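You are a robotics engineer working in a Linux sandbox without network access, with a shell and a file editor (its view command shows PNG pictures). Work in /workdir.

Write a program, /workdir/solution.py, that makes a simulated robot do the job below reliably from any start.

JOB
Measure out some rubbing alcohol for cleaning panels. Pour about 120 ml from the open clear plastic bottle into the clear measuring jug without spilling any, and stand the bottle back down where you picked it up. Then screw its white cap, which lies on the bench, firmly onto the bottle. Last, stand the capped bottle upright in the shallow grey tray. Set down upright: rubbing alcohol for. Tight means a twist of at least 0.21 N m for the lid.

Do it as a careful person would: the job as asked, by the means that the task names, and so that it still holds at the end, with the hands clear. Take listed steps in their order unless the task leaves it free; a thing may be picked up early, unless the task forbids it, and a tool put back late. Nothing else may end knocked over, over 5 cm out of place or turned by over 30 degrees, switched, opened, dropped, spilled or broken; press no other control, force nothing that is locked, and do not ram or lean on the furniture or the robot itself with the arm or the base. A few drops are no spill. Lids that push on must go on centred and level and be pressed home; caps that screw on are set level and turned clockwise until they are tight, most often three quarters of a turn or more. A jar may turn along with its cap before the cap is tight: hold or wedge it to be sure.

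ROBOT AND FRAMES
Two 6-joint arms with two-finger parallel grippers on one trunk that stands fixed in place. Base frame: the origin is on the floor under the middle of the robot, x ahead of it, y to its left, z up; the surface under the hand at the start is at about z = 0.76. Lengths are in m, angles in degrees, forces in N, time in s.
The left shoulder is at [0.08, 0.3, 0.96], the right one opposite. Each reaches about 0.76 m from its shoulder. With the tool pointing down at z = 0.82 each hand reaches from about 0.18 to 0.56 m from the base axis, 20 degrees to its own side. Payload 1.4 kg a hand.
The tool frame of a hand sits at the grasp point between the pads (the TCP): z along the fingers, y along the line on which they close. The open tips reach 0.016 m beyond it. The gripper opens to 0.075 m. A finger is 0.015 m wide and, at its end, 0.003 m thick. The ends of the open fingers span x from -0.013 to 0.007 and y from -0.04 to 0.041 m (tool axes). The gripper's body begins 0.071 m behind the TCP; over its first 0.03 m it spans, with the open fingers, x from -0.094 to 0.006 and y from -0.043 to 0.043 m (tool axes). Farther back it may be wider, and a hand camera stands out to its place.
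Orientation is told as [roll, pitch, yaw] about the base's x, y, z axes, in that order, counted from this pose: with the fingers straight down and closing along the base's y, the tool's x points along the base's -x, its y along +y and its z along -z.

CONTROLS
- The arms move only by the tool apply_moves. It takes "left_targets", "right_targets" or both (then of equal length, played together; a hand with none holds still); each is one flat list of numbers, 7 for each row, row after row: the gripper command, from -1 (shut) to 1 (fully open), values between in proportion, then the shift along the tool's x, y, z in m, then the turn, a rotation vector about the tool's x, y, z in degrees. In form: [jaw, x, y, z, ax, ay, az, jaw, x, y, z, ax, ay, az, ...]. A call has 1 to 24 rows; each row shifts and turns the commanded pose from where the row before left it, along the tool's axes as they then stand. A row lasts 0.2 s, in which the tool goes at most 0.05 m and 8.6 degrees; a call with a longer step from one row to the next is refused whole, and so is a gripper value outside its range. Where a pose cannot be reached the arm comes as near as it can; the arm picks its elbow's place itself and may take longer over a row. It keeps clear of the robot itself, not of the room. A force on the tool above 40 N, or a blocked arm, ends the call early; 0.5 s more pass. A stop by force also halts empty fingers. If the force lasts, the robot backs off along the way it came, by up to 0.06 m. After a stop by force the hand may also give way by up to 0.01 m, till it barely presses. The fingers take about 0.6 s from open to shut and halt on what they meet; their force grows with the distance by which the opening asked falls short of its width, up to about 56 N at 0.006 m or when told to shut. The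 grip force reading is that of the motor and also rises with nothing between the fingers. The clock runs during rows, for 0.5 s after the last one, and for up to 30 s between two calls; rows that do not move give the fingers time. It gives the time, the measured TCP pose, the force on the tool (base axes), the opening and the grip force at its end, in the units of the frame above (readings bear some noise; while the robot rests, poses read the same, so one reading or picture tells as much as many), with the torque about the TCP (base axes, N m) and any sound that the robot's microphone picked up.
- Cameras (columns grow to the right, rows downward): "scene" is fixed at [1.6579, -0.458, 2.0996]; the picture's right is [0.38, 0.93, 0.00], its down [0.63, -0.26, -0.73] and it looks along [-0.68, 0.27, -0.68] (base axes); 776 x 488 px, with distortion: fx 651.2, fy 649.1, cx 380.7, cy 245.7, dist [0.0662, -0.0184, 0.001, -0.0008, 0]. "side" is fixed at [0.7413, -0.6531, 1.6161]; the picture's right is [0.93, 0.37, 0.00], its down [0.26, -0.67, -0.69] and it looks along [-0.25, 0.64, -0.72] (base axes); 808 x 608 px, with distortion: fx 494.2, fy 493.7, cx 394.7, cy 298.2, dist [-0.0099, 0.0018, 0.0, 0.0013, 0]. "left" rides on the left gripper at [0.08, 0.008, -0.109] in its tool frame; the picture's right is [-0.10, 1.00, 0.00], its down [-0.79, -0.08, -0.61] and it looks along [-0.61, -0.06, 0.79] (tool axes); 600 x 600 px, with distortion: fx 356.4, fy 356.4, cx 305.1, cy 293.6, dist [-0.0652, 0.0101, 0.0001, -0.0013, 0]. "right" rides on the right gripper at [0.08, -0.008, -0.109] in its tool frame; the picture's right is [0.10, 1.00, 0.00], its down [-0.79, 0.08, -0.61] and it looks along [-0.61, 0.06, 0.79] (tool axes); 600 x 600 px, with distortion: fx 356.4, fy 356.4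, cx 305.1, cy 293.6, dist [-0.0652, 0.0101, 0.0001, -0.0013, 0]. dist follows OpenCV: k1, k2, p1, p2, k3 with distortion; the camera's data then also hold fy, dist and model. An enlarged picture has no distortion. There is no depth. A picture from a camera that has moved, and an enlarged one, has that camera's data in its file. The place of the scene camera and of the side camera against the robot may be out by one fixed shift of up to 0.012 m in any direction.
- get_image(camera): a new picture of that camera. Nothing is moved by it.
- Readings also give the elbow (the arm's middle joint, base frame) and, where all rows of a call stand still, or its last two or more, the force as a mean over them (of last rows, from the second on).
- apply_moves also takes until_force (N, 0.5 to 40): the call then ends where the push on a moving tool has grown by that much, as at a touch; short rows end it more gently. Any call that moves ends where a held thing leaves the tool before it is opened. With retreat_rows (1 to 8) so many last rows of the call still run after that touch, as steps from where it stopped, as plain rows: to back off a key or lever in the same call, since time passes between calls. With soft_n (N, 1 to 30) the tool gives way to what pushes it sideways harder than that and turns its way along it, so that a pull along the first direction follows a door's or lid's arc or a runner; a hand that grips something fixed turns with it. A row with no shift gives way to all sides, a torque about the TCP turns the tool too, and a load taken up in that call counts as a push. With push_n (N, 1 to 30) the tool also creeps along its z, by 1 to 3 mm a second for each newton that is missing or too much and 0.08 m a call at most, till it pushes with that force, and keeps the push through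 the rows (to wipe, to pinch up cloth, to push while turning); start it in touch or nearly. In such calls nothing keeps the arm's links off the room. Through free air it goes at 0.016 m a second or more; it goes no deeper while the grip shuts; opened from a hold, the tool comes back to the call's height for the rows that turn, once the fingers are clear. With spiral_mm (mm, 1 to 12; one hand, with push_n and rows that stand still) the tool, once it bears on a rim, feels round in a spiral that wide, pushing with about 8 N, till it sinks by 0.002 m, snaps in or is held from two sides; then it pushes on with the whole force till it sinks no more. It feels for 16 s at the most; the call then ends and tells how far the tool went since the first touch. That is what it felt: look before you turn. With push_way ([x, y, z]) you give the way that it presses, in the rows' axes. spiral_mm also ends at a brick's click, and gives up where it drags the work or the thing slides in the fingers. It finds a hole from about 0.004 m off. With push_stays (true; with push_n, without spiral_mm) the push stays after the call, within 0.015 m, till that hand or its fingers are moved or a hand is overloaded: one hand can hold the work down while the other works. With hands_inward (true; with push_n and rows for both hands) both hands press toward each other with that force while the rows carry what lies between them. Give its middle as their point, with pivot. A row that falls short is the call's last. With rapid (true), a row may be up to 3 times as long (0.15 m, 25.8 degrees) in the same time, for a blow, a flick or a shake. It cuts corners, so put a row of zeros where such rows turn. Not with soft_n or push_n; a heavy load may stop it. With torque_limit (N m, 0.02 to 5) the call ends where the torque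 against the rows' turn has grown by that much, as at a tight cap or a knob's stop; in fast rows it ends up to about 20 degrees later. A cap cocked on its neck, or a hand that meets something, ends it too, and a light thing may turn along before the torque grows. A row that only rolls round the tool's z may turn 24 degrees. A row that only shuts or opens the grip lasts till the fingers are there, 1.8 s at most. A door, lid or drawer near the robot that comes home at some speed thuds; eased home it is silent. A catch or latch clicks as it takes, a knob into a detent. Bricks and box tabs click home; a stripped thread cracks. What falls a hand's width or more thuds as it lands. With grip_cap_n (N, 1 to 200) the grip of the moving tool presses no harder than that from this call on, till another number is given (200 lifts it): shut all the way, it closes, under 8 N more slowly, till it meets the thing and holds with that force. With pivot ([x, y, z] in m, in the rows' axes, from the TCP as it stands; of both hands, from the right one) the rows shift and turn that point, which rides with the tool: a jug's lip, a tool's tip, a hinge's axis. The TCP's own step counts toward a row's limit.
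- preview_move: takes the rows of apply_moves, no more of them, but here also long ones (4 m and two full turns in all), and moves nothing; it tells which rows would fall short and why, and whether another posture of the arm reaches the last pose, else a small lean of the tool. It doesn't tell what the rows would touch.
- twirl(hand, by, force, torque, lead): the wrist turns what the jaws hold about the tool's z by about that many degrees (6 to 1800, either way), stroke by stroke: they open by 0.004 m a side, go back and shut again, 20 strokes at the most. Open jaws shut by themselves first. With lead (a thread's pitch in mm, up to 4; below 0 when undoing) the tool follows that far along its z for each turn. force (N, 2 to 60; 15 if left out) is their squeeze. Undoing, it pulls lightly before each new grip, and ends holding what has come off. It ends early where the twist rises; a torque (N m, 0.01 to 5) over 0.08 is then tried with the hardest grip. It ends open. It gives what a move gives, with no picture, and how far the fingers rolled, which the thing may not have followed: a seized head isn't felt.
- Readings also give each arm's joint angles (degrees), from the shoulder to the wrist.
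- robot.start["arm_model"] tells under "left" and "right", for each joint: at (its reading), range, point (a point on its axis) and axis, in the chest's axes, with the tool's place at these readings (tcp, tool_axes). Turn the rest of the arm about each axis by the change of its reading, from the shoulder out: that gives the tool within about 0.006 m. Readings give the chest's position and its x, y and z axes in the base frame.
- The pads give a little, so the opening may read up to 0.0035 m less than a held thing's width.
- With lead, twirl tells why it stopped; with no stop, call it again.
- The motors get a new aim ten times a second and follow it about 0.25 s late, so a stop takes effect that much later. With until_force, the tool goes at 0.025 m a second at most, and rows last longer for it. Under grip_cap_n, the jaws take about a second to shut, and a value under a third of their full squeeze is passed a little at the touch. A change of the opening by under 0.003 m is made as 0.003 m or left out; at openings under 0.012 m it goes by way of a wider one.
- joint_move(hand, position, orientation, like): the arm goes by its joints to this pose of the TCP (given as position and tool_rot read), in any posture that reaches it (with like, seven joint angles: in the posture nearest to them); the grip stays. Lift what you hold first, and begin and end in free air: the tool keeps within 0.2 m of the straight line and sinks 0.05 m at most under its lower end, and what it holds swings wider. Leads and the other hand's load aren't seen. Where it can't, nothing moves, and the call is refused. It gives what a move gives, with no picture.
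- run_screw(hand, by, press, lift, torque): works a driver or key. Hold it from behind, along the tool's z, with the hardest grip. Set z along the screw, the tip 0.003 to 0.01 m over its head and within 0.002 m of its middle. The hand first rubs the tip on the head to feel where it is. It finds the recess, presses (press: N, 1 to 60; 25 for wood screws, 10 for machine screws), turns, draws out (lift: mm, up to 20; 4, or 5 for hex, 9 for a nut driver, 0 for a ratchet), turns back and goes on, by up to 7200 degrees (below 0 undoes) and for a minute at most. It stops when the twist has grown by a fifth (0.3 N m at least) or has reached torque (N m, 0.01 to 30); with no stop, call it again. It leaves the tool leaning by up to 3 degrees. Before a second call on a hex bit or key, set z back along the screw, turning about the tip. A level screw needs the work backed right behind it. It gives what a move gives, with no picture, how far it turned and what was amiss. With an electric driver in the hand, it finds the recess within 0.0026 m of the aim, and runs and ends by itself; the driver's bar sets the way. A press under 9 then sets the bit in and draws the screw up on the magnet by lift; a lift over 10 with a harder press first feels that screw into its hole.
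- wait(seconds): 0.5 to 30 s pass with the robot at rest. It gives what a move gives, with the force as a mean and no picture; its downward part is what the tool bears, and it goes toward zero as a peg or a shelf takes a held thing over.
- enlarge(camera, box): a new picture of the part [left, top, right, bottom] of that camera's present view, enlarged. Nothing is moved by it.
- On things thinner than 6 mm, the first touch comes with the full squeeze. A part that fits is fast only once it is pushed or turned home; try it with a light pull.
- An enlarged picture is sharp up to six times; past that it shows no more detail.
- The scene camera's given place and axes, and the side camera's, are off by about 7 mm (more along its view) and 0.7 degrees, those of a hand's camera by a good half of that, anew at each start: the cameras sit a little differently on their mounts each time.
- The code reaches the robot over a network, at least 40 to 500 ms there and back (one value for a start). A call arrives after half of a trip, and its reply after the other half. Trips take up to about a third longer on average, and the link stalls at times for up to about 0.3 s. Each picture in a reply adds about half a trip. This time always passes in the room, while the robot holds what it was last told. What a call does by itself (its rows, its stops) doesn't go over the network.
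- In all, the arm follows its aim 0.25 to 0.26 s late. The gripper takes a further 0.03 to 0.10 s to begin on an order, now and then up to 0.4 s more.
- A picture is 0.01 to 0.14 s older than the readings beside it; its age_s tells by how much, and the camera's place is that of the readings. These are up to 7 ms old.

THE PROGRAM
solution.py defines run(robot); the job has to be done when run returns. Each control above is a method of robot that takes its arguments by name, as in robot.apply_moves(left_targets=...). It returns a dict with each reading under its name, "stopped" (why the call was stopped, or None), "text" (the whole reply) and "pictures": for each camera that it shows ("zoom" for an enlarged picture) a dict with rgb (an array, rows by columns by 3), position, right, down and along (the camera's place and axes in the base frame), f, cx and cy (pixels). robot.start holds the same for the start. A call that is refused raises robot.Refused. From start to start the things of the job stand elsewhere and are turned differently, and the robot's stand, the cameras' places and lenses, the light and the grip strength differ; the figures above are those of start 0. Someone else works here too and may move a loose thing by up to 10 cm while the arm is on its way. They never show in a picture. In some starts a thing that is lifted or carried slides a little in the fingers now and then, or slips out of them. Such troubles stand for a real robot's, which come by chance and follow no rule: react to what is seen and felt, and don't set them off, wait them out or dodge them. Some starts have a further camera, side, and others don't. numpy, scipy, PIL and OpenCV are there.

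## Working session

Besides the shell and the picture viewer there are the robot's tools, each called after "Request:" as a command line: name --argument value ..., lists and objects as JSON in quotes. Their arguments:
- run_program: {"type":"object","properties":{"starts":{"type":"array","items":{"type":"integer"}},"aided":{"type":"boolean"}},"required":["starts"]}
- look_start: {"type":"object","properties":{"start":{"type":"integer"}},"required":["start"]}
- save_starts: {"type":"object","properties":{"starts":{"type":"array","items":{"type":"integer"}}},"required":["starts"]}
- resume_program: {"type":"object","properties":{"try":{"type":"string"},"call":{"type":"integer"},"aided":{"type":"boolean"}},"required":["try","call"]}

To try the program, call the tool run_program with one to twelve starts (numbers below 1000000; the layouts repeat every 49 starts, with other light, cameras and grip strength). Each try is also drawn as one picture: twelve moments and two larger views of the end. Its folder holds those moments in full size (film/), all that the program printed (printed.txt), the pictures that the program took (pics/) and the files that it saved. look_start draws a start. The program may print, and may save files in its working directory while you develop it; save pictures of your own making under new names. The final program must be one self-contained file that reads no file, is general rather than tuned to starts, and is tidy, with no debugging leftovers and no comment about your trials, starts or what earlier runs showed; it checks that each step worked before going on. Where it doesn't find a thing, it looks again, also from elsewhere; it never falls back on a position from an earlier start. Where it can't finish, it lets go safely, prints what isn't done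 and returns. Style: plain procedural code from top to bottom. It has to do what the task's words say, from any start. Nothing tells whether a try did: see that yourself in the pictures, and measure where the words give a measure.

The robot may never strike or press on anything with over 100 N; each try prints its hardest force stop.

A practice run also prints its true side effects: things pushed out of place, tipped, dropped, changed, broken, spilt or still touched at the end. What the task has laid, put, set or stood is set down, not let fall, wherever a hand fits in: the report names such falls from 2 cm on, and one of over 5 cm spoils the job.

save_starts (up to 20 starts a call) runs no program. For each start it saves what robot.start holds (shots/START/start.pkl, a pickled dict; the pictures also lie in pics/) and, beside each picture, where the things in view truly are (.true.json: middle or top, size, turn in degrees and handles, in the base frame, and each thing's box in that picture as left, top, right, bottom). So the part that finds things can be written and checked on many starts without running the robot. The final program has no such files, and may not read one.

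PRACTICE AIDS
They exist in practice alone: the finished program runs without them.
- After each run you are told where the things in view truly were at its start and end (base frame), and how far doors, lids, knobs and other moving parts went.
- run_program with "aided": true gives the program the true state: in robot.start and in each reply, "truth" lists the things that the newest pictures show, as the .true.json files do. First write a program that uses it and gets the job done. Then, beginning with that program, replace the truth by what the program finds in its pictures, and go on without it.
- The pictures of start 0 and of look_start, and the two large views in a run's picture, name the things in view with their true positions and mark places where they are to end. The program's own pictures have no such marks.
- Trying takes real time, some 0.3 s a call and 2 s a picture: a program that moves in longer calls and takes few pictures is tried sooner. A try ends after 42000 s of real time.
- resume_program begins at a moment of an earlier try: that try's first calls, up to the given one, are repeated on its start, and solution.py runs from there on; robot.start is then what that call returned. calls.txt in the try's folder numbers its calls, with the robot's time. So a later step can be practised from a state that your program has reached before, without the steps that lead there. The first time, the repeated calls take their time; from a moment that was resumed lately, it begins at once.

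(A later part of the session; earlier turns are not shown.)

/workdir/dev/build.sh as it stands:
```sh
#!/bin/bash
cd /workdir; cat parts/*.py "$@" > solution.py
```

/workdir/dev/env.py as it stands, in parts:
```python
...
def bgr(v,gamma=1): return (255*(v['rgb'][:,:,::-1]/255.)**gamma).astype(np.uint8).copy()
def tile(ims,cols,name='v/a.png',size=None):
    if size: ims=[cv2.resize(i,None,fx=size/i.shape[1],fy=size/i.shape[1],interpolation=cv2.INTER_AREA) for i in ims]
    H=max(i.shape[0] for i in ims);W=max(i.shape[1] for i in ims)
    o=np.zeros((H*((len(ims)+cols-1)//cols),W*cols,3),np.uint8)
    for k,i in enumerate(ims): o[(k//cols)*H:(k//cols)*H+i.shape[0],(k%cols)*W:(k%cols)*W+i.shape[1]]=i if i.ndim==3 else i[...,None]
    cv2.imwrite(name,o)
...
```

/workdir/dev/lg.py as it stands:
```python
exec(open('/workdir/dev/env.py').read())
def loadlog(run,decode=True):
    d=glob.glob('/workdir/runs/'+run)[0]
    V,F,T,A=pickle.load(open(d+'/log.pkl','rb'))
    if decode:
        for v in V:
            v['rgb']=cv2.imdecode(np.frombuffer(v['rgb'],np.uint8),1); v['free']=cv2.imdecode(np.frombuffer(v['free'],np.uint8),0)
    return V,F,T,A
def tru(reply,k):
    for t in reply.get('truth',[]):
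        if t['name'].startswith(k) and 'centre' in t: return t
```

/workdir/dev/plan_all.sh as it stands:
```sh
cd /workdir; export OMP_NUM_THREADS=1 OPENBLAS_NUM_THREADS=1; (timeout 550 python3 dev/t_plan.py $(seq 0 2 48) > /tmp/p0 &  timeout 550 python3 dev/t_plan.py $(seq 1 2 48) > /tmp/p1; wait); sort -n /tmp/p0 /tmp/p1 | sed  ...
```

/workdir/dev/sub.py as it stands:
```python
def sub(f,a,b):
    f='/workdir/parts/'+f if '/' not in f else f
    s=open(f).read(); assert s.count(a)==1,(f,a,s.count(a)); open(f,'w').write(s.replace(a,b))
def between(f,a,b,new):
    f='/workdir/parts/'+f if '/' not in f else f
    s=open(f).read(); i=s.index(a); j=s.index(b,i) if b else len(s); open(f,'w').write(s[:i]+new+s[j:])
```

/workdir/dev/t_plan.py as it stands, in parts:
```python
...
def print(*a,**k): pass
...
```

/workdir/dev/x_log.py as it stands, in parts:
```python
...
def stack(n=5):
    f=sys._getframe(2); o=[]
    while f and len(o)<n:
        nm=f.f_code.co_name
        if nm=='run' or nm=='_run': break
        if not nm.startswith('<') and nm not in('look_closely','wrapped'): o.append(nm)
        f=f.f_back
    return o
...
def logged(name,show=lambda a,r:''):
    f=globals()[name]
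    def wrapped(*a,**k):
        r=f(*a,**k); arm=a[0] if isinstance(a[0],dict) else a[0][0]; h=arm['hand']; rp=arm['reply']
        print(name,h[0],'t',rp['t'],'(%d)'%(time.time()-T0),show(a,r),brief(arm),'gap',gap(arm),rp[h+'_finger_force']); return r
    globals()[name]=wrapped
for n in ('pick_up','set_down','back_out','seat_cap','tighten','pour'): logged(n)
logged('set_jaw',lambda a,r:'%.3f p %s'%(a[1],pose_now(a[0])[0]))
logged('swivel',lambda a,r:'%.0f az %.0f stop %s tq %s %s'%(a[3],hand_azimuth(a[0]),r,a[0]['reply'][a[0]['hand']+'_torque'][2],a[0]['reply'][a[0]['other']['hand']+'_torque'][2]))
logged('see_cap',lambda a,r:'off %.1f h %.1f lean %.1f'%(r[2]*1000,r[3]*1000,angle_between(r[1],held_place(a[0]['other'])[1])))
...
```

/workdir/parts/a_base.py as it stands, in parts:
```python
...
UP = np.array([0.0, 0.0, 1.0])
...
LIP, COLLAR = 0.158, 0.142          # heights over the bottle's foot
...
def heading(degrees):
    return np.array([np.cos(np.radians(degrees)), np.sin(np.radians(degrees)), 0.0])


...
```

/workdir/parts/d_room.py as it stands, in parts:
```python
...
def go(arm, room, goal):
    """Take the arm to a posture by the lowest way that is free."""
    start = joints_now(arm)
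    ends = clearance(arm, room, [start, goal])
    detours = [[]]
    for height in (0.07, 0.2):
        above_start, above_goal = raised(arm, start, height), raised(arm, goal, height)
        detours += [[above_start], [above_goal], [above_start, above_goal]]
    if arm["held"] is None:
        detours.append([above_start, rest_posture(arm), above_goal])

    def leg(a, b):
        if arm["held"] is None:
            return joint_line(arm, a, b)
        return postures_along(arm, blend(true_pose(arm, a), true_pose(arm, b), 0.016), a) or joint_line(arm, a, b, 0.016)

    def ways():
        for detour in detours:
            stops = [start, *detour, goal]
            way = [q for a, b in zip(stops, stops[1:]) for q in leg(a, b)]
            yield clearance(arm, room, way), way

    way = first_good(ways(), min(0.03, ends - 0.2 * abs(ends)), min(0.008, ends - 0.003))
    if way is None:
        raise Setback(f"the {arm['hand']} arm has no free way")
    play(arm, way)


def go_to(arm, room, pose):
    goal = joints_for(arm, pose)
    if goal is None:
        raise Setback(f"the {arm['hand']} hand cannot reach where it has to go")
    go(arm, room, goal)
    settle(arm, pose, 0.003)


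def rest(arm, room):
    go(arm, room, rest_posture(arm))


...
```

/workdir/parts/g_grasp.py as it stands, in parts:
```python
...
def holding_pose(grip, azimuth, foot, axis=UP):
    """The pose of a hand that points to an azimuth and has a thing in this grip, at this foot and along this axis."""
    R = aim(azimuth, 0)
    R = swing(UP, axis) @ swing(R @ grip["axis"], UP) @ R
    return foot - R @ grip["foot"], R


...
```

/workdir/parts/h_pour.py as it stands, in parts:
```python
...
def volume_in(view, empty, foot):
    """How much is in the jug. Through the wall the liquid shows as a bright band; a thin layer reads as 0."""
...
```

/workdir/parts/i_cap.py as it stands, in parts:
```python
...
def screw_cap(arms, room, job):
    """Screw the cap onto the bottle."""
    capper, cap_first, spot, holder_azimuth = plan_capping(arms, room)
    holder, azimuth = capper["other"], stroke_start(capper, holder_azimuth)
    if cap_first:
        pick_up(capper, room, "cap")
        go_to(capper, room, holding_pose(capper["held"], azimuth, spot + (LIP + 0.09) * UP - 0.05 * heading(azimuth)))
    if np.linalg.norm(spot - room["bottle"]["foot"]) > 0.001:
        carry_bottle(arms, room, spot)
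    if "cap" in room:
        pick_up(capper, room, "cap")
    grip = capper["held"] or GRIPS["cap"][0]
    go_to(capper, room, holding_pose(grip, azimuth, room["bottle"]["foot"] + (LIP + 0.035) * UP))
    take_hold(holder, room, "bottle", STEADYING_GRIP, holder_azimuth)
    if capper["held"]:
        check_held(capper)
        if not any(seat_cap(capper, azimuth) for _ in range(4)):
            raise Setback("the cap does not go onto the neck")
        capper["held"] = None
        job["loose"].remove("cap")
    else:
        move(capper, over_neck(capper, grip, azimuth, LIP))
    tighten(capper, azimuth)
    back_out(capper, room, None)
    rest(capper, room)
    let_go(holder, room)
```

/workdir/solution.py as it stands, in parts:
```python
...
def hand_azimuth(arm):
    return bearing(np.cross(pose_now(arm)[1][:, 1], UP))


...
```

```bash
cd /workdir; python3 - <<'E'
exec(open('dev/sub.py').read())
sub('i_cap.py','''        go_to(capper, room, holding_pose(capper["held"], azimuth, spot + (LIP + 0.09) * UP - 0.05 * heading(azimuth)))
''','''        rest(capper, room)
''')
sub('d_room.py','for height in (0.07, 0.2):','for height in (0.07, 0.12, 0.2):')
E
bash dev/plan_all.sh | sed 's/ [0-9]*s / /g' | awk '{printf "%s%s", $0, (NR%3?"  ||  ":"\n")}'
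```

```text
0 Sl (0.47,0.12) d35 a110 T40/+0/c19 4s  ||  1 Sl (0.54,0.02) d85 a100 T40/+0/c19 4s  ||  2 Sl (0.40,-0.14) d139 a80 T40/+0/c19 5s
3 Sl (0.46,0.08) d58 a110 T40/+0/c19 4s  ||  4 Sl (0.47,-0.10) d110 a90 T40/-10/c19 5s  ||  5 Sl (0.46,-0.10) d74 a90 T40/+20/c19 5s
6 Sl (0.45,-0.06) d103 a80 T40/+0/c19 4s  ||  7 Sl (0.43,0.16) d0 a90 T40/-30/c19 4s  ||  8 Sl (0.48,-0.02) d94 a80 T40/+0/c19 4s
9 Sl (0.49,0.15) d0 a90 T40/-40/c19 4s  ||  10 Sl None SlB (0.49,-0.04) d94 a90 [Lc c7] l:rest/33/t16/z297 l:go_to/23/t15/z294 T40/-10/c19 13s  ||  11 Sl (0.53,0.06) d193 a90 T40/+0/c19 5s
12 Sl (0.53,0.04) d188 a90 [Lc c9] T40/+0/c19 5s  ||  13 Sl (0.48,-0.06) d55 a90 T40/+0/c19 4s  ||  14 Sl (0.49,0.08) d50 a90 T40/+0/c19 4s
15 Sl None SlB (0.49,0.06) d41 a90 [Lc c12] l:rest/38/t16/z297 l:go_to/23/t15/z293 T40/+0/c19 7s  ||  16 Sl (0.49,0.15) d0 a90 T40/+0/c18 3s  ||  17 Sl (0.50,0.06) d85 a100 [Rb c11] T40/+20/c19 4s
18 Sl None Sr (0.36,-0.10) d103 a-70 T40/+20/c19 10s  ||  19 Sl (0.43,-0.12) d161 a80 T40/-10/c19 5s  ||  20 Sl (0.42,-0.14) d104 a80 T40/+10/c19 5s
21 Sl (0.51,-0.04) d158 a90 T40/+0/c19 5s  ||  22 Sl (0.45,0.10) d75 a80 T40/+20/c19 5s  ||  23 Sl (0.52,-0.00) d34 a90 T40/+10/c19 4s
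24 Sl (0.48,-0.04) d48 a100 T40/-10/c19 4s  ||  25 Sl (0.50,0.08) d42 a90 T40/+0/c18 4s  ||  26 Sl (0.43,-0.12) d108 a80 [Lc c11] T40/+0/c19 9s
27 Sl (0.45,0.11) d0 a90 T40/+0/c19 3s  ||  28 Sl (0.48,0.10) d0 a90 T40/+0/c19 3s  ||  29 Sl (0.38,-0.11) d0 a90 T40/+0/c19 3s
30 Sl (0.55,0.04) d169 a100 T40/+0/c19 5s  ||  31 Sl (0.54,0.08) d38 a90 T40/+10/c19 4s  ||  32 Sl (0.42,-0.10) d0 a90 T40/-10/c19 4s
33 Sl (0.52,0.04) d143 a100 T40/+0/c18 5s  ||  34 Sl None SlB (0.53,-0.00) d97 a100 l:rest/41/t10/z298 l:go_to/23/t10/z294 T40/+0/c18 9s  ||  35 Sl (0.45,0.08) d289 a80 T40/+0/c19 9s
36 Sl (0.48,0.03) d0 a90 T40/-20/c19 4s  ||  37 Sl (0.48,-0.01) d0 a90 T40/+0/c19 3s  ||  38 Sl (0.52,0.06) d49 a90 T40/+0/c19 4s
39 Sl (0.50,-0.02) d33 a90 T40/+20/c19 4s  ||  40 [Lb c12] Sl (0.50,0.02) d28 a90 [Lc c9] T40/+0/c19 6s  ||  41 Sl (0.48,-0.06) d111 a90 [Lc c11] T40/+0/c19 5s
42 Sl (0.52,0.14) d0 a90 T40/+0/c19 3s  ||  43 Sl (0.48,-0.04) d151 a90 T40/+0/c19 4s  ||  44 Sl (0.50,0.10) d0 a100 T40/-10/c19 3s
45 Sl (0.48,0.02) d161 a90 T40/+0/c19 5s  ||  46 Sl (0.52,0.06) d44 a100 T40/+10/c19 4s  ||  47 Sl (0.53,0.02) d161 a100 T40/+0/c19 5s
48 Sl (0.43,0.03) d0 a90 T40/+0/c19 3s  ||  
```

```bash
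cd /workdir; python3 - <<'E'
exec(open('dev/sub.py').read())
f='dev/x_log.py'
sub(f,"for n in ('pick_up','set_down','back_out','seat_cap','tighten','pour'): logged(n)","""for n in ('take_hold','pick_up','set_down','back_out','seat_cap','tighten','pour','regroup'): logged(n)
logged('plan_capping',lambda a,r:'%s first %s %s az %s'%(r[0]['hand'],*r[1:]))
logged('bring_over',lambda a,r:'%s az %.0f'%r)""")
sub(f,"%(a[3],hand_azimuth(a[0]),r,","%(a[1],hand_azimuth(a[0]),r,")
sub(f,"if nm=='run' or nm=='_run': break","if nm in('run','_run','carry_out'): break")
E
dev/build.sh dev/x_log.py; python3 -c "import ast;ast.parse(open('solution.py').read())"
```

```text
(no output)
```

Request:
run_program --starts '[100,108,109,113,116,117,133,138,105,120,132,144]' --aided true

```text
start 100: the program did not end by itself; ended at 73 s after 40 calls; force stops 0; side effects: alcohol bottle is still touched; picture: runs/019_start100/film.png
truly, at the start (base frame, m): rubbing alcohol bottle middle [0.53, -0.086, 0.839], turned -143.0 degrees; measuring jug middle [0.466, 0.202, 0.832], turned -2.0 degrees; tray for finished work top [0.453, -0.324, 0.764], turned 12.0 degrees; tray for finished work middle [0.453, -0.324, 0.777], turned 12.0 degrees; press plug middle [0.665, -0.2, 0.814], turned -180.0 degrees; lid middle [0.43, 0.02, 0.768], turned -90.0 degrees
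truly, at the end (base frame, m): rubbing alcohol bottle middle [0.458, 0.202, 1.024], turned -170.0 degrees; measuring jug middle [0.466, 0.202, 0.832], turned -2.0 degrees; tray for finished work top [0.453, -0.324, 0.764], turned 12.0 degrees; lid middle [0.43, 0.02, 0.768], turned -90.0 degrees; press cord middle [0.738, 0.084, 0.855]; tray for finished work middle [0.453, -0.324, 0.777], turned 12.0 degrees; torn paper scrap middle [0.819, 0.104, 0.76], its own corners [[0.748, 0.128, 0.76], [0.771, 0.064, 0.76], [0.883, 0.094, 0.76], [0.878, 0.132, 0.76]], 100% lying open

start 108: the simulator could not run this start; take another

start 109: the program ran to its end; ended at 480 s after 172 calls; force stops 1, the hardest at 40 N; side effects: alcohol bottle tipped; alcohol bottle is still touched; alcohol bottle/cap is still touched; picture: runs/019_start109/film.png
truly, at the start (base frame, m): rubbing alcohol bottle middle [0.653, -0.089, 0.839], turned 46.0 degrees; measuring jug middle [0.583, 0.266, 0.832], turned -50.0 degrees; tray for finished work top [0.582, -0.338, 0.764], turned 106.0 degrees; tray for finished work middle [0.582, -0.338, 0.777], turned 106.0 degrees; lid middle [0.58, -0.08, 0.768], turned -90.0 degrees; press plug middle [0.815, -0.3, 0.814], turned -180.0 degrees
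truly, at the end (base frame, m): rubbing alcohol bottle middle [0.525, -0.036, 0.791], turned 46.0 degrees; measuring jug middle [0.583, 0.266, 0.832], turned -50.0 degrees; tray for finished work top [0.582, -0.338, 0.764], turned 106.0 degrees; lid middle [0.586, -0.083, 0.789], turned -128.0 degrees; tray for finished work middle [0.582, -0.338, 0.777], turned 106.0 degrees; press cord middle [0.888, -0.016, 0.855]; press plug middle [0.815, -0.3, 0.814], turned -180.0 degrees; torn paper scrap middle [0.969, 0.004, 0.76], its own corners [[0.898, 0.028, 0.76], [0.921, -0.036, 0.76], [1.033, -0.006, 0.76], [1.028, 0.032, 0.76]], 100% lying open; magnet pack middle [1.0, -0.075, 0.765], turned -89.0 degrees; printed metal plaque middle [1.007, -0.044, 0.761], turned -88.0 degrees
truly, parts that move: tongs arm turns from -6 (shut) to 0 (open) degrees: 0 at the start, 0 to 0 on the way, 0 at the end
  SLID 107.5 rub [ 7. -0.  4.] ['command', 'play', 'go', 'go_to']
About 120 ml are in the jug.
  SLID 417.5 lid [ 3. -0.  4.] ['command', 'play', 'follow', 'move']
  SLID 425.1 lid [ 18. -15.  11.] ['command', 'play', 'follow', 'swivel']
  SLID 429.1 lid [-18.  10. -15.] ['command', 'seat_cap', 'screw_cap']
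While screwing the cap on: stopped in row 11 (left hand): the force on the tool passed its limit at 40 N (the readings are from after the stop); the commanded pose is now the measured one.
  SLID 430.9 lid [ 6. -3.  5.] ['command', 'set_jaw', 'let_go', 'regroup']
  MOVED 444.0 rub [  13. -106.  -12.] 56 ['command', 'play', 'go', 'go_to', 'bring_over']
  SLID 444.0 lid [-5. 13. -9.] ['command', 'play', 'go', 'go_to']
  MOVED 446.9 rub [-64.  30. -34.] 93 ['command', 'play', 'follow', 'move', 'settle']
  MOVED 451.1 rub [ 3. -4. -1.] 94 ['command', 'play', 'follow', 'move', 'settle']
  MOVED 453.6 rub [ 13. -11.  -1.] 90 ['command', 'play', 'follow', 'move', 'set_down']
  MOVED 463.1 rub [ 4. -1.  0.] 92 ['command', 'set_down', 'regroup']
While screwing the cap on: the cap does not stand yet.
While screwing the cap on: the right hand cannot back out.
While screwing the cap on: the right hand cannot back out.
While screwing the cap on: the right hand cannot back out.
While screwing the cap on: the right hand cannot back out.
While screwing the cap on: the right hand cannot back out.
While screwing the cap on: the right hand cannot back out.
While clearing the hands: the right hand cannot back out.
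Not done: screwing the cap on; standing the bottle in the tray.

start 113: the program ran to its end; ended at 876 s after 267 calls; force stops 0; side effects: none; picture: runs/019_start113/film.png
truly, at the start (base frame, m): rubbing alcohol bottle middle [0.529, 0.07, 0.839], turned 25.0 degrees; measuring jug middle [0.495, 0.401, 0.832], turned -107.0 degrees; tray for finished work top [0.431, -0.169, 0.764], turned 92.0 degrees; tray for finished work middle [0.431, -0.169, 0.777], turned 92.0 degrees; press plug middle [0.665, -0.2, 0.814], turned -180.0 degrees; lid middle [0.43, 0.02, 0.768], turned -90.0 degrees; press cord middle [0.738, 0.084, 0.855]
truly, at the end (base frame, m): rubbing alcohol bottle middle [0.424, 0.101, 0.839], turned 38.0 degrees; measuring jug middle [0.495, 0.401, 0.832], turned -107.0 degrees; tray for finished work top [0.431, -0.169, 0.764], turned 92.0 degrees; tray for finished work middle [0.431, -0.169, 0.777], turned 92.0 degrees
truly, parts that move: breaker reset button slides from 0 (shut) to 4 (open) mm: -0 at the start, -0 to -0 on the way, -0 at the end; tongs arm turns from -6 (shut) to 0 (open) degrees: 0 at the start, 0 to 0 on the way, 0 at the end
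About 123 ml are in the jug.
  SLID 347.3 rub [1. 2. 4.] ['command', 'play', 'go', 'go_to']
  SLID 413.3 lid [ 0. -5. -2.] ['command', 'play', 'go', 'rest']
  SLID 482.7 lid [-1.  4.  2.] ['command', 'play', 'go', 'go_to']
While screwing the cap on: the bottle does not stand where the hand expects it.
  MOVED 517.5 rub [5. 4. 1.] 4 ['command', 'set_jaw', 'let_go', 'set_down', 'regroup']
  MOVED 520.4 rub [-5. -3. -1.] 0 ['command', 'play', 'back_out', 'let_go', 'set_down']
While screwing the cap on: the cap does not stand where the hand expects it.
While screwing the cap on: the cap does not stand where the hand expects it.
While screwing the cap on: the cap does not stand where the hand expects it.
While screwing the cap on: the cap does not stand where the hand expects it.
While screwing the cap on: the cap does not stand where the hand expects it.
While screwing the cap on: the cap does not stand where the hand expects it.
While screwing the cap on: the cap does not stand where the hand expects it.
Not done: screwing the cap on; standing the bottle in the tray.

start 116: the program ran to its end; ended at 676 s after 235 calls; force stops 1, the hardest at 40 N; side effects: jug was pushed out of place; jug is still touched; picture: runs/019_start116/film.png
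truly, at the start (base frame, m): rubbing alcohol bottle middle [0.461, -0.063, 0.839], turned 11.0 degrees; measuring jug middle [0.398, 0.164, 0.832], turned -68.0 degrees; tray for finished work top [0.415, -0.304, 0.764], turned 97.0 degrees; tray for finished work middle [0.415, -0.304, 0.777], turned 97.0 degrees; press plug middle [0.665, -0.2, 0.814], turned -180.0 degrees; lid middle [0.43, 0.02, 0.768], turned -90.0 degrees; press cord middle [0.738, 0.084, 0.855]
truly, at the end (base frame, m): rubbing alcohol bottle middle [0.362, -0.099, 0.839], turned 12.0 degrees; measuring jug middle [0.471, 0.245, 0.839], turned 11.0 degrees; tray for finished work top [0.415, -0.304, 0.764], turned 97.0 degrees; press cord middle [0.738, 0.084, 0.855]; torn paper scrap middle [0.819, 0.104, 0.76], its own corners [[0.748, 0.128, 0.76], [0.771, 0.064, 0.76], [0.883, 0.094, 0.76], [0.878, 0.132, 0.76]], 100% lying open; lid middle [0.362, -0.099, 0.914], turned -1.0 degrees; printed metal plaque middle [0.857, 0.056, 0.761], turned -88.0 degrees; magnet pack middle [0.85, 0.025, 0.765], turned -89.0 degrees; press plug middle [0.665, -0.2, 0.814], turned -180.0 degrees; dog transfer middle [0.854, 0.398, 0.887], its own corners [[0.739, 0.48, 0.89], [0.826, 0.259, 0.887], [0.969, 0.315, 0.887], [0.883, 0.536, 0.887]], 100% lying open; long non-stick sheet middle [0.87, 0.388, 0.862], its own corners [[0.666, 0.58, 0.764], [0.666, 0.196, 0.764], [1.133, 0.196, 0.886], [1.133, 0.58, 0.884]], 85% lying open; short non-stick sheet middle [0.892, 0.361, 0.874], its own corners [[0.719, 0.553, 0.78], [0.719, 0.169, 0.78], [1.136, 0.169, 0.886], [1.136, 0.553, 0.886]], 86% lying open
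  SLID 121.1 rub [-2.  2.  2.] ['command', 'play', 'go', 'go_to']
About 120 ml are in the jug.
While screwing the cap on: the bottle does not stand where the hand expects it.
  MOVED 657.2 mea [63. 47.  9.] 12 ['command', 'play', 'follow', 'move', 'take_hold']
  MOVED 660.3 mea [10. 34. -2.] 9 ['command', 'play', 'follow', 'move', 'settle']
While screwing the cap on: stopped in row 10 (right hand): the force on the tool passed its limit at 40 N (the readings are from after the stop); the commanded pose is now the measured one.
While screwing the cap on: the left hand cannot back out.
While screwing the cap on: the left hand cannot back out.
While screwing the cap on: the left hand cannot back out.
While screwing the cap on: the left hand cannot back out.
While screwing the cap on: the left hand cannot back out.
While screwing the cap on: the left hand cannot back out.
While clearing the hands: the left hand cannot back out.
Not done: screwing the cap on; standing the bottle in the tray.

start 117: the simulator could not run this start; take another

start 133: the simulator could not run this start; take another

start 138: the simulator could not run this start; take another

start 105: the simulator could not run this start; take another

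start 120: the simulator could not run this start; take another

start 132: the simulator could not run this start; take another

start 144: the program did not end by itself; ended at 69 s after 41 calls; force stops 0; side effects: alcohol bottle is still touched; picture: runs/019_start144/film.png
truly, at the start (base frame, m): rubbing alcohol bottle middle [0.559, 0.067, 0.839], turned -90.0 degrees; measuring jug middle [0.423, 0.234, 0.832], turned -94.0 degrees; tray for finished work top [0.426, -0.27, 0.764], turned -71.0 degrees; tray for finished work middle [0.426, -0.27, 0.777], turned -71.0 degrees; press plug middle [0.665, -0.25, 0.814], turned -180.0 degrees; lid middle [0.43, -0.03, 0.768], turned -90.0 degrees; press cord middle [0.738, 0.034, 0.855]
truly, at the end (base frame, m): rubbing alcohol bottle middle [0.424, 0.25, 1.014], turned -126.0 degrees; measuring jug middle [0.423, 0.234, 0.832], turned -94.0 degrees; tray for finished work top [0.426, -0.27, 0.764], turned -71.0 degrees; lid middle [0.43, -0.03, 0.768], turned -90.0 degrees; tray for finished work middle [0.426, -0.27, 0.777], turned -71.0 degrees; press cord middle [0.738, 0.034, 0.855]
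```

```bash
cd /workdir
ls runs | tail -14; ls runs/019_start100 runs/019_start108 2>&1 | head -30; tail -3 runs/019_start100/printed.txt; tail -4 runs/019_start100/calls.txt | cut -c1-200; tail -3 runs/019_start100/log.txt | cut -c1-200; free -m; df -h /workdir | tail -1
```

```text
018_start0
018_start1
019_start100
019_start105
019_start108
019_start109
019_start113
019_start116
019_start117
019_start120
019_start132
019_start133
019_start138
019_start144
runs/019_start100:
calls.txt
film
film.png
log.txt
pics
printed.txt
solution.py

runs/019_start108:
log.txt
pics
printed.txt
solution.py
37 64.6 s apply_moves
38 64.8 s get_image
39 70.8 s apply_moves
40 72.6 s apply_moves
take_hold l t 61.4 (93)  R[ 0.53  -0.086  0.839]/0/-143 L[0.43  0.02  0.768]/0/-90 gap 0.0587 23.3
  fit 11 near bottle see_near<check_held<pick_up<pour 64.6 d [ 4.1 -1.2 -0.2] lean 2.5 sc 0.34
pick_up l t 64.6 (101)  R[ 0.524 -0.079  0.865]/1/-143 L[0.43  0.02  0.768]/0/-90 gap 0.0587 23.4
               total        used        free      shared  buff/cache   available
Mem:            3984         259        3819          13          58        3724
Swap:              0           0           0
/dev/vda        252G  3.6G   78G   5% /
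```

```bash
cd /workdir; grep -v "^  fit\|^set_jaw\|^back_out" runs/019_start109/log.txt | cut -c1-190 | head -90
```

```text
  find bottle 8 [ 0.6525 -0.0891  0.76  ] err [-0. -0.] 
  find cap 8 [ 0.5805 -0.08    0.76  ]  
  find jug 8 [0.576  0.2795 0.76  ] err [2. 3.] 
  find tray 8 [ 0.5825 -0.3385  0.76  ] err [ 0. -1.] 
  find bottle 1 [ 0.6523 -0.0875  0.76  ] err [-1.  1.] moved 2
take_hold l t 96.5 (671)  R[ 0.653 -0.088  0.839]/0/46 L[ 0.58  -0.08   0.768]/0/-90 gap 0.0577 24.7
pick_up l t 100.5 (680)  R[ 0.645 -0.082  0.855]/2/45 L[ 0.58  -0.08   0.768]/0/-90 gap 0.0577 24.2
  SLID 107.5 rub [ 7. -0.  4.] ['command', 'play', 'go', 'go_to']
  find jug 1 [0.5749 0.2798 0.76  ] err [1. 3.] moved 1
tilt_bottle l t 125.7 (727) 60 -> 57.3 R[0.571 0.316 0.997]/57/27 L[ 0.58  -0.08   0.768]/0/-90 gap 0.0575 23.6
  jug 16 0.0
  jug 17 0.0
  jug 18 0.0
tilt_bottle l t 167.8 (1252) 92 -> 91.5 R[0.557 0.358 0.959]/92/12 L[ 0.58  -0.08   0.768]/0/-90 gap 0.0575 22.7
  jug 19 93.2
  jug 20 95.1
  jug 21 95.1
tilt_bottle l t 206.4 (2087) 94 -> 95.0 R[0.558 0.361 0.967]/95/10 L[ 0.58  -0.08   0.768]/0/-90 gap 0.0573 22.3
  jug 22 100.7
  jug 23 110.2
tilt_bottle l t 210.2 (2213) 50 -> 52.3 R[0.57  0.302 0.986]/53/29 L[ 0.58  -0.08   0.768]/0/-90 gap 0.0573 22.2
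  jug 24 119.6
tilt_bottle l t 217.2 (2240) 0 -> 0.5 R[0.574 0.279 1.015]/1/40 L[ 0.58  -0.08   0.768]/0/-90 gap 0.0573 21.9
About 120 ml are in the jug.
pour l t 225.4 (2260)  R[0.574 0.279 1.015]/1/40 L[ 0.58  -0.08   0.768]/0/-90 gap 0.0573 21.8
bring_over l t 236.8 (2290) [ 0.6521 -0.0863  0.76  ] az -33 R[ 0.651 -0.085  0.877]/1/42 L[ 0.58  -0.08   0.768]/0/-90 gap 0.0573 22.2
set_down l t 258.9 (2343)  R[ 0.647 -0.085  0.839]/0/42 gap 0.075 0.1
plan_capping l t 258.9 (2344) left first False [0.5505 0.06   0.76  ] az 90 R[ 0.647 -0.085  0.839]/0/42 gap 0.075 0.1
  find bottle 1 [ 0.6471 -0.0846  0.76  ] err [0. 0.] moved 4
take_hold r t 282.2 (2385)  R[ 0.647 -0.086  0.839]/0/42 L[ 0.58  -0.08   0.768]/0/-90 gap 0.058 24.3
pick_up r t 286.0 (2399)  R[ 0.645 -0.088  0.873]/1/41 L[ 0.58  -0.08   0.768]/0/-90 gap 0.058 24.1
bring_over r t 293.1 (2417) [0.5505 0.06   0.76  ] az 36 R[0.552 0.059 0.881]/0/58 L[ 0.58  -0.08   0.768]/0/-90 gap 0.058 24.3
set_down r t 309.9 (2457)  R[0.549 0.057 0.839]/0/58 gap 0.075 0.1
  find cap 1 [ 0.5831 -0.0781  0.76  ] err [3. 2.] moved 3
take_hold l t 331.4 (2498)  R[0.549 0.057 0.839]/0/58 L[ 0.581 -0.08   0.768]/0/-90 gap 0.0308 21.1
pick_up l t 335.2 (2937)  R[0.549 0.057 0.839]/0/58 L[ 0.581 -0.079  0.807]/0/-90 gap 0.0308 21.2
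take_hold r t 404.7 (3052)  R[0.55  0.058 0.839]/1/57 L[0.546 0.054 0.957]/1/-106 gap 0.0591 24.2
see_cap l t 408.2 (3065) off 4.4 h 175.3 lean 0.9 R[0.55  0.058 0.839]/1/58 L[0.548 0.055 0.943]/1/-106 gap 0.0308 20.9
see_cap l t 413.4 (3079) off 0.6 h 162.5 lean 0.8 R[0.55  0.058 0.839]/1/58 L[0.552 0.058 0.931]/1/-106 gap 0.0308 20.8
  SLID 417.5 lid [ 3. -0.  4.] ['command', 'play', 'follow', 'move']
  SLID 425.1 lid [ 18. -15.  11.] ['command', 'play', 'follow', 'swivel']
swivel l t 425.1 (3112) -50 az -91 stop False tq 0.16 -0.13 R[0.55  0.058 0.839]/0/58 L[0.551 0.058 0.916]/0/-153 gap 0.0306 21.3
  STOP 429.1 ['command', 'seat_cap', 'screw_cap'] stopped in row 11 (left hand): the force on the tool passed its limit at 40 N (the readings are from after the stop); the commanded pose is 
  SLID 429.1 lid [-18.  10. -15.] ['command', 'seat_cap', 'screw_cap']
While screwing the cap on: stopped in row 11 (left hand): the force on the tool passed its limit at 40 N (the readings are from after the stop); the commanded pose is now the measured one.
  SLID 430.9 lid [ 6. -3.  5.] ['command', 'set_jaw', 'let_go', 'regroup']
  MOVED 444.0 rub [  13. -106.  -12.] 56 ['command', 'play', 'go', 'go_to', 'bring_over']
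  SLID 444.0 lid [-5. 13. -9.] ['command', 'play', 'go', 'go_to']
  MOVED 446.9 rub [-64.  30. -34.] 93 ['command', 'play', 'follow', 'move', 'settle']
  MOVED 451.1 rub [ 3. -4. -1.] 94 ['command', 'play', 'follow', 'move', 'settle']
bring_over l t 451.1 (3183) [ 0.5808 -0.0782  0.76  ] az -36 R[ 0.505 -0.023  0.793]/94/32 L[ 0.567 -0.069  0.788]/94/-129 gap 0.0308 21.5
  MOVED 453.6 rub [ 13. -11.  -1.] 90 ['command', 'play', 'follow', 'move', 'set_down']
  MOVED 463.1 rub [ 4. -1.  0.] 92 ['command', 'set_down', 'regroup']
While screwing the cap on: the cap does not stand yet.
While screwing the cap on: the right hand cannot back out.
While screwing the cap on: the right hand cannot back out.
While screwing the cap on: the right hand cannot back out.
While screwing the cap on: the right hand cannot back out.
While screwing the cap on: the right hand cannot back out.
While screwing the cap on: the right hand cannot back out.
While clearing the hands: the right hand cannot back out.
Not done: screwing the cap on; standing the bottle in the tray.
```

```bash
cd /workdir; for s in 109 113 116; do echo == $s; awk '{d=$2-p; p=$2; if(d>7) printf "%s:%s(+%.0f %s) ", $1,$2,d,$3}' runs/019_start$s/calls.txt; echo; done; sed -n 48,72p runs/019_start109/calls.txt | tr '\n' ';'; echo; ls -l --time-style=full-iso runs/019_*/log.txt runs/019_*/solution.py | awk '{print $7,$9}' | cut -c1-8,19- | sort | tr '\n' ';'; echo; for s in 105 108 117 120 132 133 138; do tail -1 runs/019_start$s/log.txt | cut -c1-100; done; nproc; ps aux --sort=-rss | head -5 | cut -c1-150
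```

```text
== 109
21:46.4(+9 s) 32:92.2(+30 s) 48:158.4(+31 s) 56:175.8(+8 s) 57:203.7(+28 s) 119:345.7(+10 s) 120:380.4(+35 s) 
== 113
21:49.0(+8 s) 41:121.4(+36 s) 50:169.7(+30 s) 59:194.1(+10 s) 61:211.7(+16 s) 62:242.2(+30 s) 63:272.9(+31 s) 76:326.0(+33 s) 94:377.7(+8 s) 164:534.7(+9 s) 204:638.8(+22 s) 215:683.7(+21 s) 225:726.0(+20 s) 236:769.8(+20 s) 247:812.1(+19 s) 257:852.0(+18 s) 
== 116
21:51.3(+8 s) 25:93.0(+31 s) 44:163.0(+31 s) 57:206.4(+21 s) 79:269.4(+9 s) 106:341.4(+18 s) 107:352.3(+11 s) 108:385.2(+33 s) 
48 158.4 s apply_moves;49 159.2 s enlarge;50 161.0 s wait;51 161.5 s enlarge;52 162.2 s enlarge;53 162.9 s enlarge;54 164.6 s wait;55 167.8 s apply_moves;56 175.8 s enlarge;57 203.7 s enlarge;58 204.7 s enlarge;59 206.4 s apply_moves;60 206.9 s enlarge;61 207.6 s enlarge;62 210.2 s apply_moves;63 213.2 s wait;64 213.7 s enlarge;65 217.2 s apply_moves;66 220.0 s wait;67 225.4 s apply_moves;68 231.5 s apply_moves;69 234.2 s apply_moves;70 235.6 s apply_moves;71 236.8 s apply_moves;72 237.3 s get_image;
04:14:30 runs/019_start100/solution.py;04:14:30 runs/019_start133/solution.py;04:14:30 runs/019_start144/solution.py;04:14:31 runs/019_start113/solution.py;04:14:56 runs/019_start138/solution.py;04:15:06 runs/019_start109/solution.py;04:15:06 runs/019_start116/solution.py;04:15:08 runs/019_start117/solution.py;04:15:32 runs/019_start105/solution.py;04:15:38 runs/019_start120/solution.py;04:15:39 runs/019_start132/solution.py;04:15:40 runs/019_start108/solution.py;04:16:13 runs/019_start100/log.txt;04:16:57 runs/019_start144/log.txt;04:19:03 runs/019_start108/log.txt;04:19:04 runs/019_start120/log.txt;04:25:42 runs/019_start132/log.txt;04:26:26 runs/019_start105/log.txt;04:36:53 runs/019_start117/log.txt;04:57:04 runs/019_start138/log.txt;04:57:47 runs/019_start133/log.txt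;05:09:26 runs/019_start109/log.txt;05:15:48 runs/019_start116/log.txt;05:21:36 runs/019_start113/log.txt;
regroup l t 84.2 (652)  R[0.43  0.156 0.839]/0/79 gap 0.075 0.1
  find cap 8 [ 0.4309 -0.0298  0.76  ]  
regroup l t 290.6 (1305)  R[ 0.468 -0.277  0.839]/0/-148 L[ 0.38  -0.08   0.768]/0/-90 gap 0.075 0.0
  find cap 8 [0.3817 0.0196 0.76  ]  
  find cap 8 [0.5323 0.0694 0.76  ]  
tilt_bottle l t 186.7 (2595) 99 -> 98.9 R[0.604 0.117 0.973]/97/-13 L[ 0.48  -0.03   0.768]/0/-90 ga
back_out l t 181.2 (2527)  R[0.521 0.047 0.839]/0/-27 L[0.43  0.02  0.768]/0/-90 gap 0.0749 0.0
2
USER       PID %CPU %MEM    VSZ   RSS TTY      STAT START   TIME COMMAND
root         1  0.3  0.3  65560 13684 ?        S<Ll 00:12   1:09 /process_api --firecracker-init --addr 0.0.0.0:2024 --max-ws-buffer-size 32768 --bloc
agent    27556  0.0  0.1   7112  4232 ?        R    06:15   0:00 ps aux --sort=-rss
agent      449  0.0  0.0   6168  3684 ?        Ss   00:12   0:00 bash /dev/fd/3
```

```bash
cd /workdir; for s in 113 116; do grep  "jug \|tilt_b\|^pour" runs/019_start$s/log.txt | cut -c1-80 | sed 's/  jug [0-9]* //' | tr '\n' ';' ; echo; done
```

```text
  find jug 8 [0.5017 0.4163 0.76  ] err [3. 2.] ;  find jug 1 [0.5005 0.4172 0.76  ] err [1. 3.] moved 1;tilt_bottle l t 130.6 (751) 60 -> 57.9 R[0.48  0.454 0.997]/58/27 L[0.43  0.02  ;  fit 15 jug foot make_gauge<pour 139.2 d [-1.2 -2.   0.4] lean 0.0 sc 0.28;0.0;0.0;0.0;tilt_bottle l t 179.7 (1265) 92 -> 91.0 R[0.462 0.489 0.968]/90/29 L[0.43  0.02 ;190.9;tilt_bottle l t 183.8 (1480) 50 -> 51.7 R[0.488 0.439 0.99 ]/50/27 L[0.43  0.02 ;39.2;tilt_bottle l t 211.7 (1602) 89 -> 87.4 R[0.462 0.488 0.969]/86/28 L[0.43  0.02 ;41.1;41.1;tilt_bottle l t 275.1 (2018) 92 -> 91.4 R[0.461 0.49  0.96 ]/90/28 L[0.43  0.02 ;55.8;52.1;tilt_bottle l t 278.6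 (2210) 94 -> 93.8 R[0.461 0.489 0.964]/92/28 L[0.43  0.02 ;65.1;70.7;tilt_bottle l t 282.1 (2381) 96 -> 96.9 R[0.459 0.489 0.963]/95/29 L[0.43  0.02 ;93.2;91.3;tilt_bottle l t 285.4 (2525) 99 -> 98.8 R[0.461 0.488 0.971]/97/29 L[0.43  0.02 ;140.6;tilt_bottle l t 293.1 (2972) 50 -> 51.7 R[0.49  0.44  0.994]/49/25 L[0.43  0.02 ;123.4;tilt_bottle l t 330.8 (3053) 0 -> 0.6 R[0.503 0.418 1.014]/4/27 L[0.43  0.02  0.;pour l t 340.9 (3074)  R[0.502 0.419 1.014]/4/27 gap 0.0575 21.5;
  find jug 8 [0.3937 0.1786 0.76  ] err [1. 2.] ;  find jug 1 [0.3956 0.1761 0.76  ] err [ 3. -1.] moved 3;tilt_bottle l t 167.8 (1191) 60 -> 58.0 R[0.401 0.213 0.994]/59/-7 L[0.43  0.02 ;  fit 15 jug foot make_gauge<pour 173.8 d [-2.4 -3.2  2.6] lean 0.0 sc 0.31;0.0;0.0;0.0;tilt_bottle l t 185.0 (1288) 92 -> 90.9 R[0.405 0.255 0.967]/91/-5 L[0.43  0.02 ;93.2;83.8;tilt_bottle l t 209.8 (2077) 94 -> 94.5 R[0.405 0.256 0.966]/95/-4 L[0.43  0.02 ;95.1;104.5;tilt_bottle l t 215.1 (2249) 50 -> 51.7 R[0.4   0.201 0.996]/52/-8 L[0.43  0.02 ;119.6;tilt_bottle l t 224.0 (2279) 0 -> 0.4 R[0.399 0.176 1.017]/1/-9 L[0.43  0.02  0.;pour l t 230.8 (2297)  R[0.399 0.176 1.016]/1/-9 L[0.43  0.02  0.768]/0/-90 gap ;
```

```bash
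cd /workdir
cat > /tmp/a.py <<'E'
exec(open('/workdir/dev/lg.py').read())
ims=[]
for run in ('019_start109','019_start113','019_start116'):
    V,F,T,A=loadlog(run)
    G=[v for v in V if 'gauge' in v][3:]
    pickle.dump((V[G[0]['gauge'][0]],G),open('v/g_%s.pkl'%run,'wb'))
    pick={'019_start109':[0,2,4,5],'019_start113':[0,1,5,9,10,11,12,3],'019_start116':[0,1,3,4]}[run]
    print(run,[round(volume_in(v,V[v['gauge'][0]],v['gauge'][1])) for v in G])
    for k in pick:
        v=G[min(k,len(G)-1)]; im=bgr(v,.8)[::-1,::-1][130:480].copy(); cv2.putText(im,'%s %d: %.0f'%(run[-3:],k,volume_in(v,V[v['gauge'][0]],v['gauge'][1])),(5,30),0,1,(0,0,255),2); ims.append(im)
tile(ims,4,size=480)
E
python3 /tmp/a.py
```

```text
019_start109 [93, 95, 95, 101, 110, 120]
019_start113 [191, 39, 41, 41, 56, 52, 65, 71, 93, 91, 141, 123]
019_start116 [93, 82, 95, 104, 120]
```

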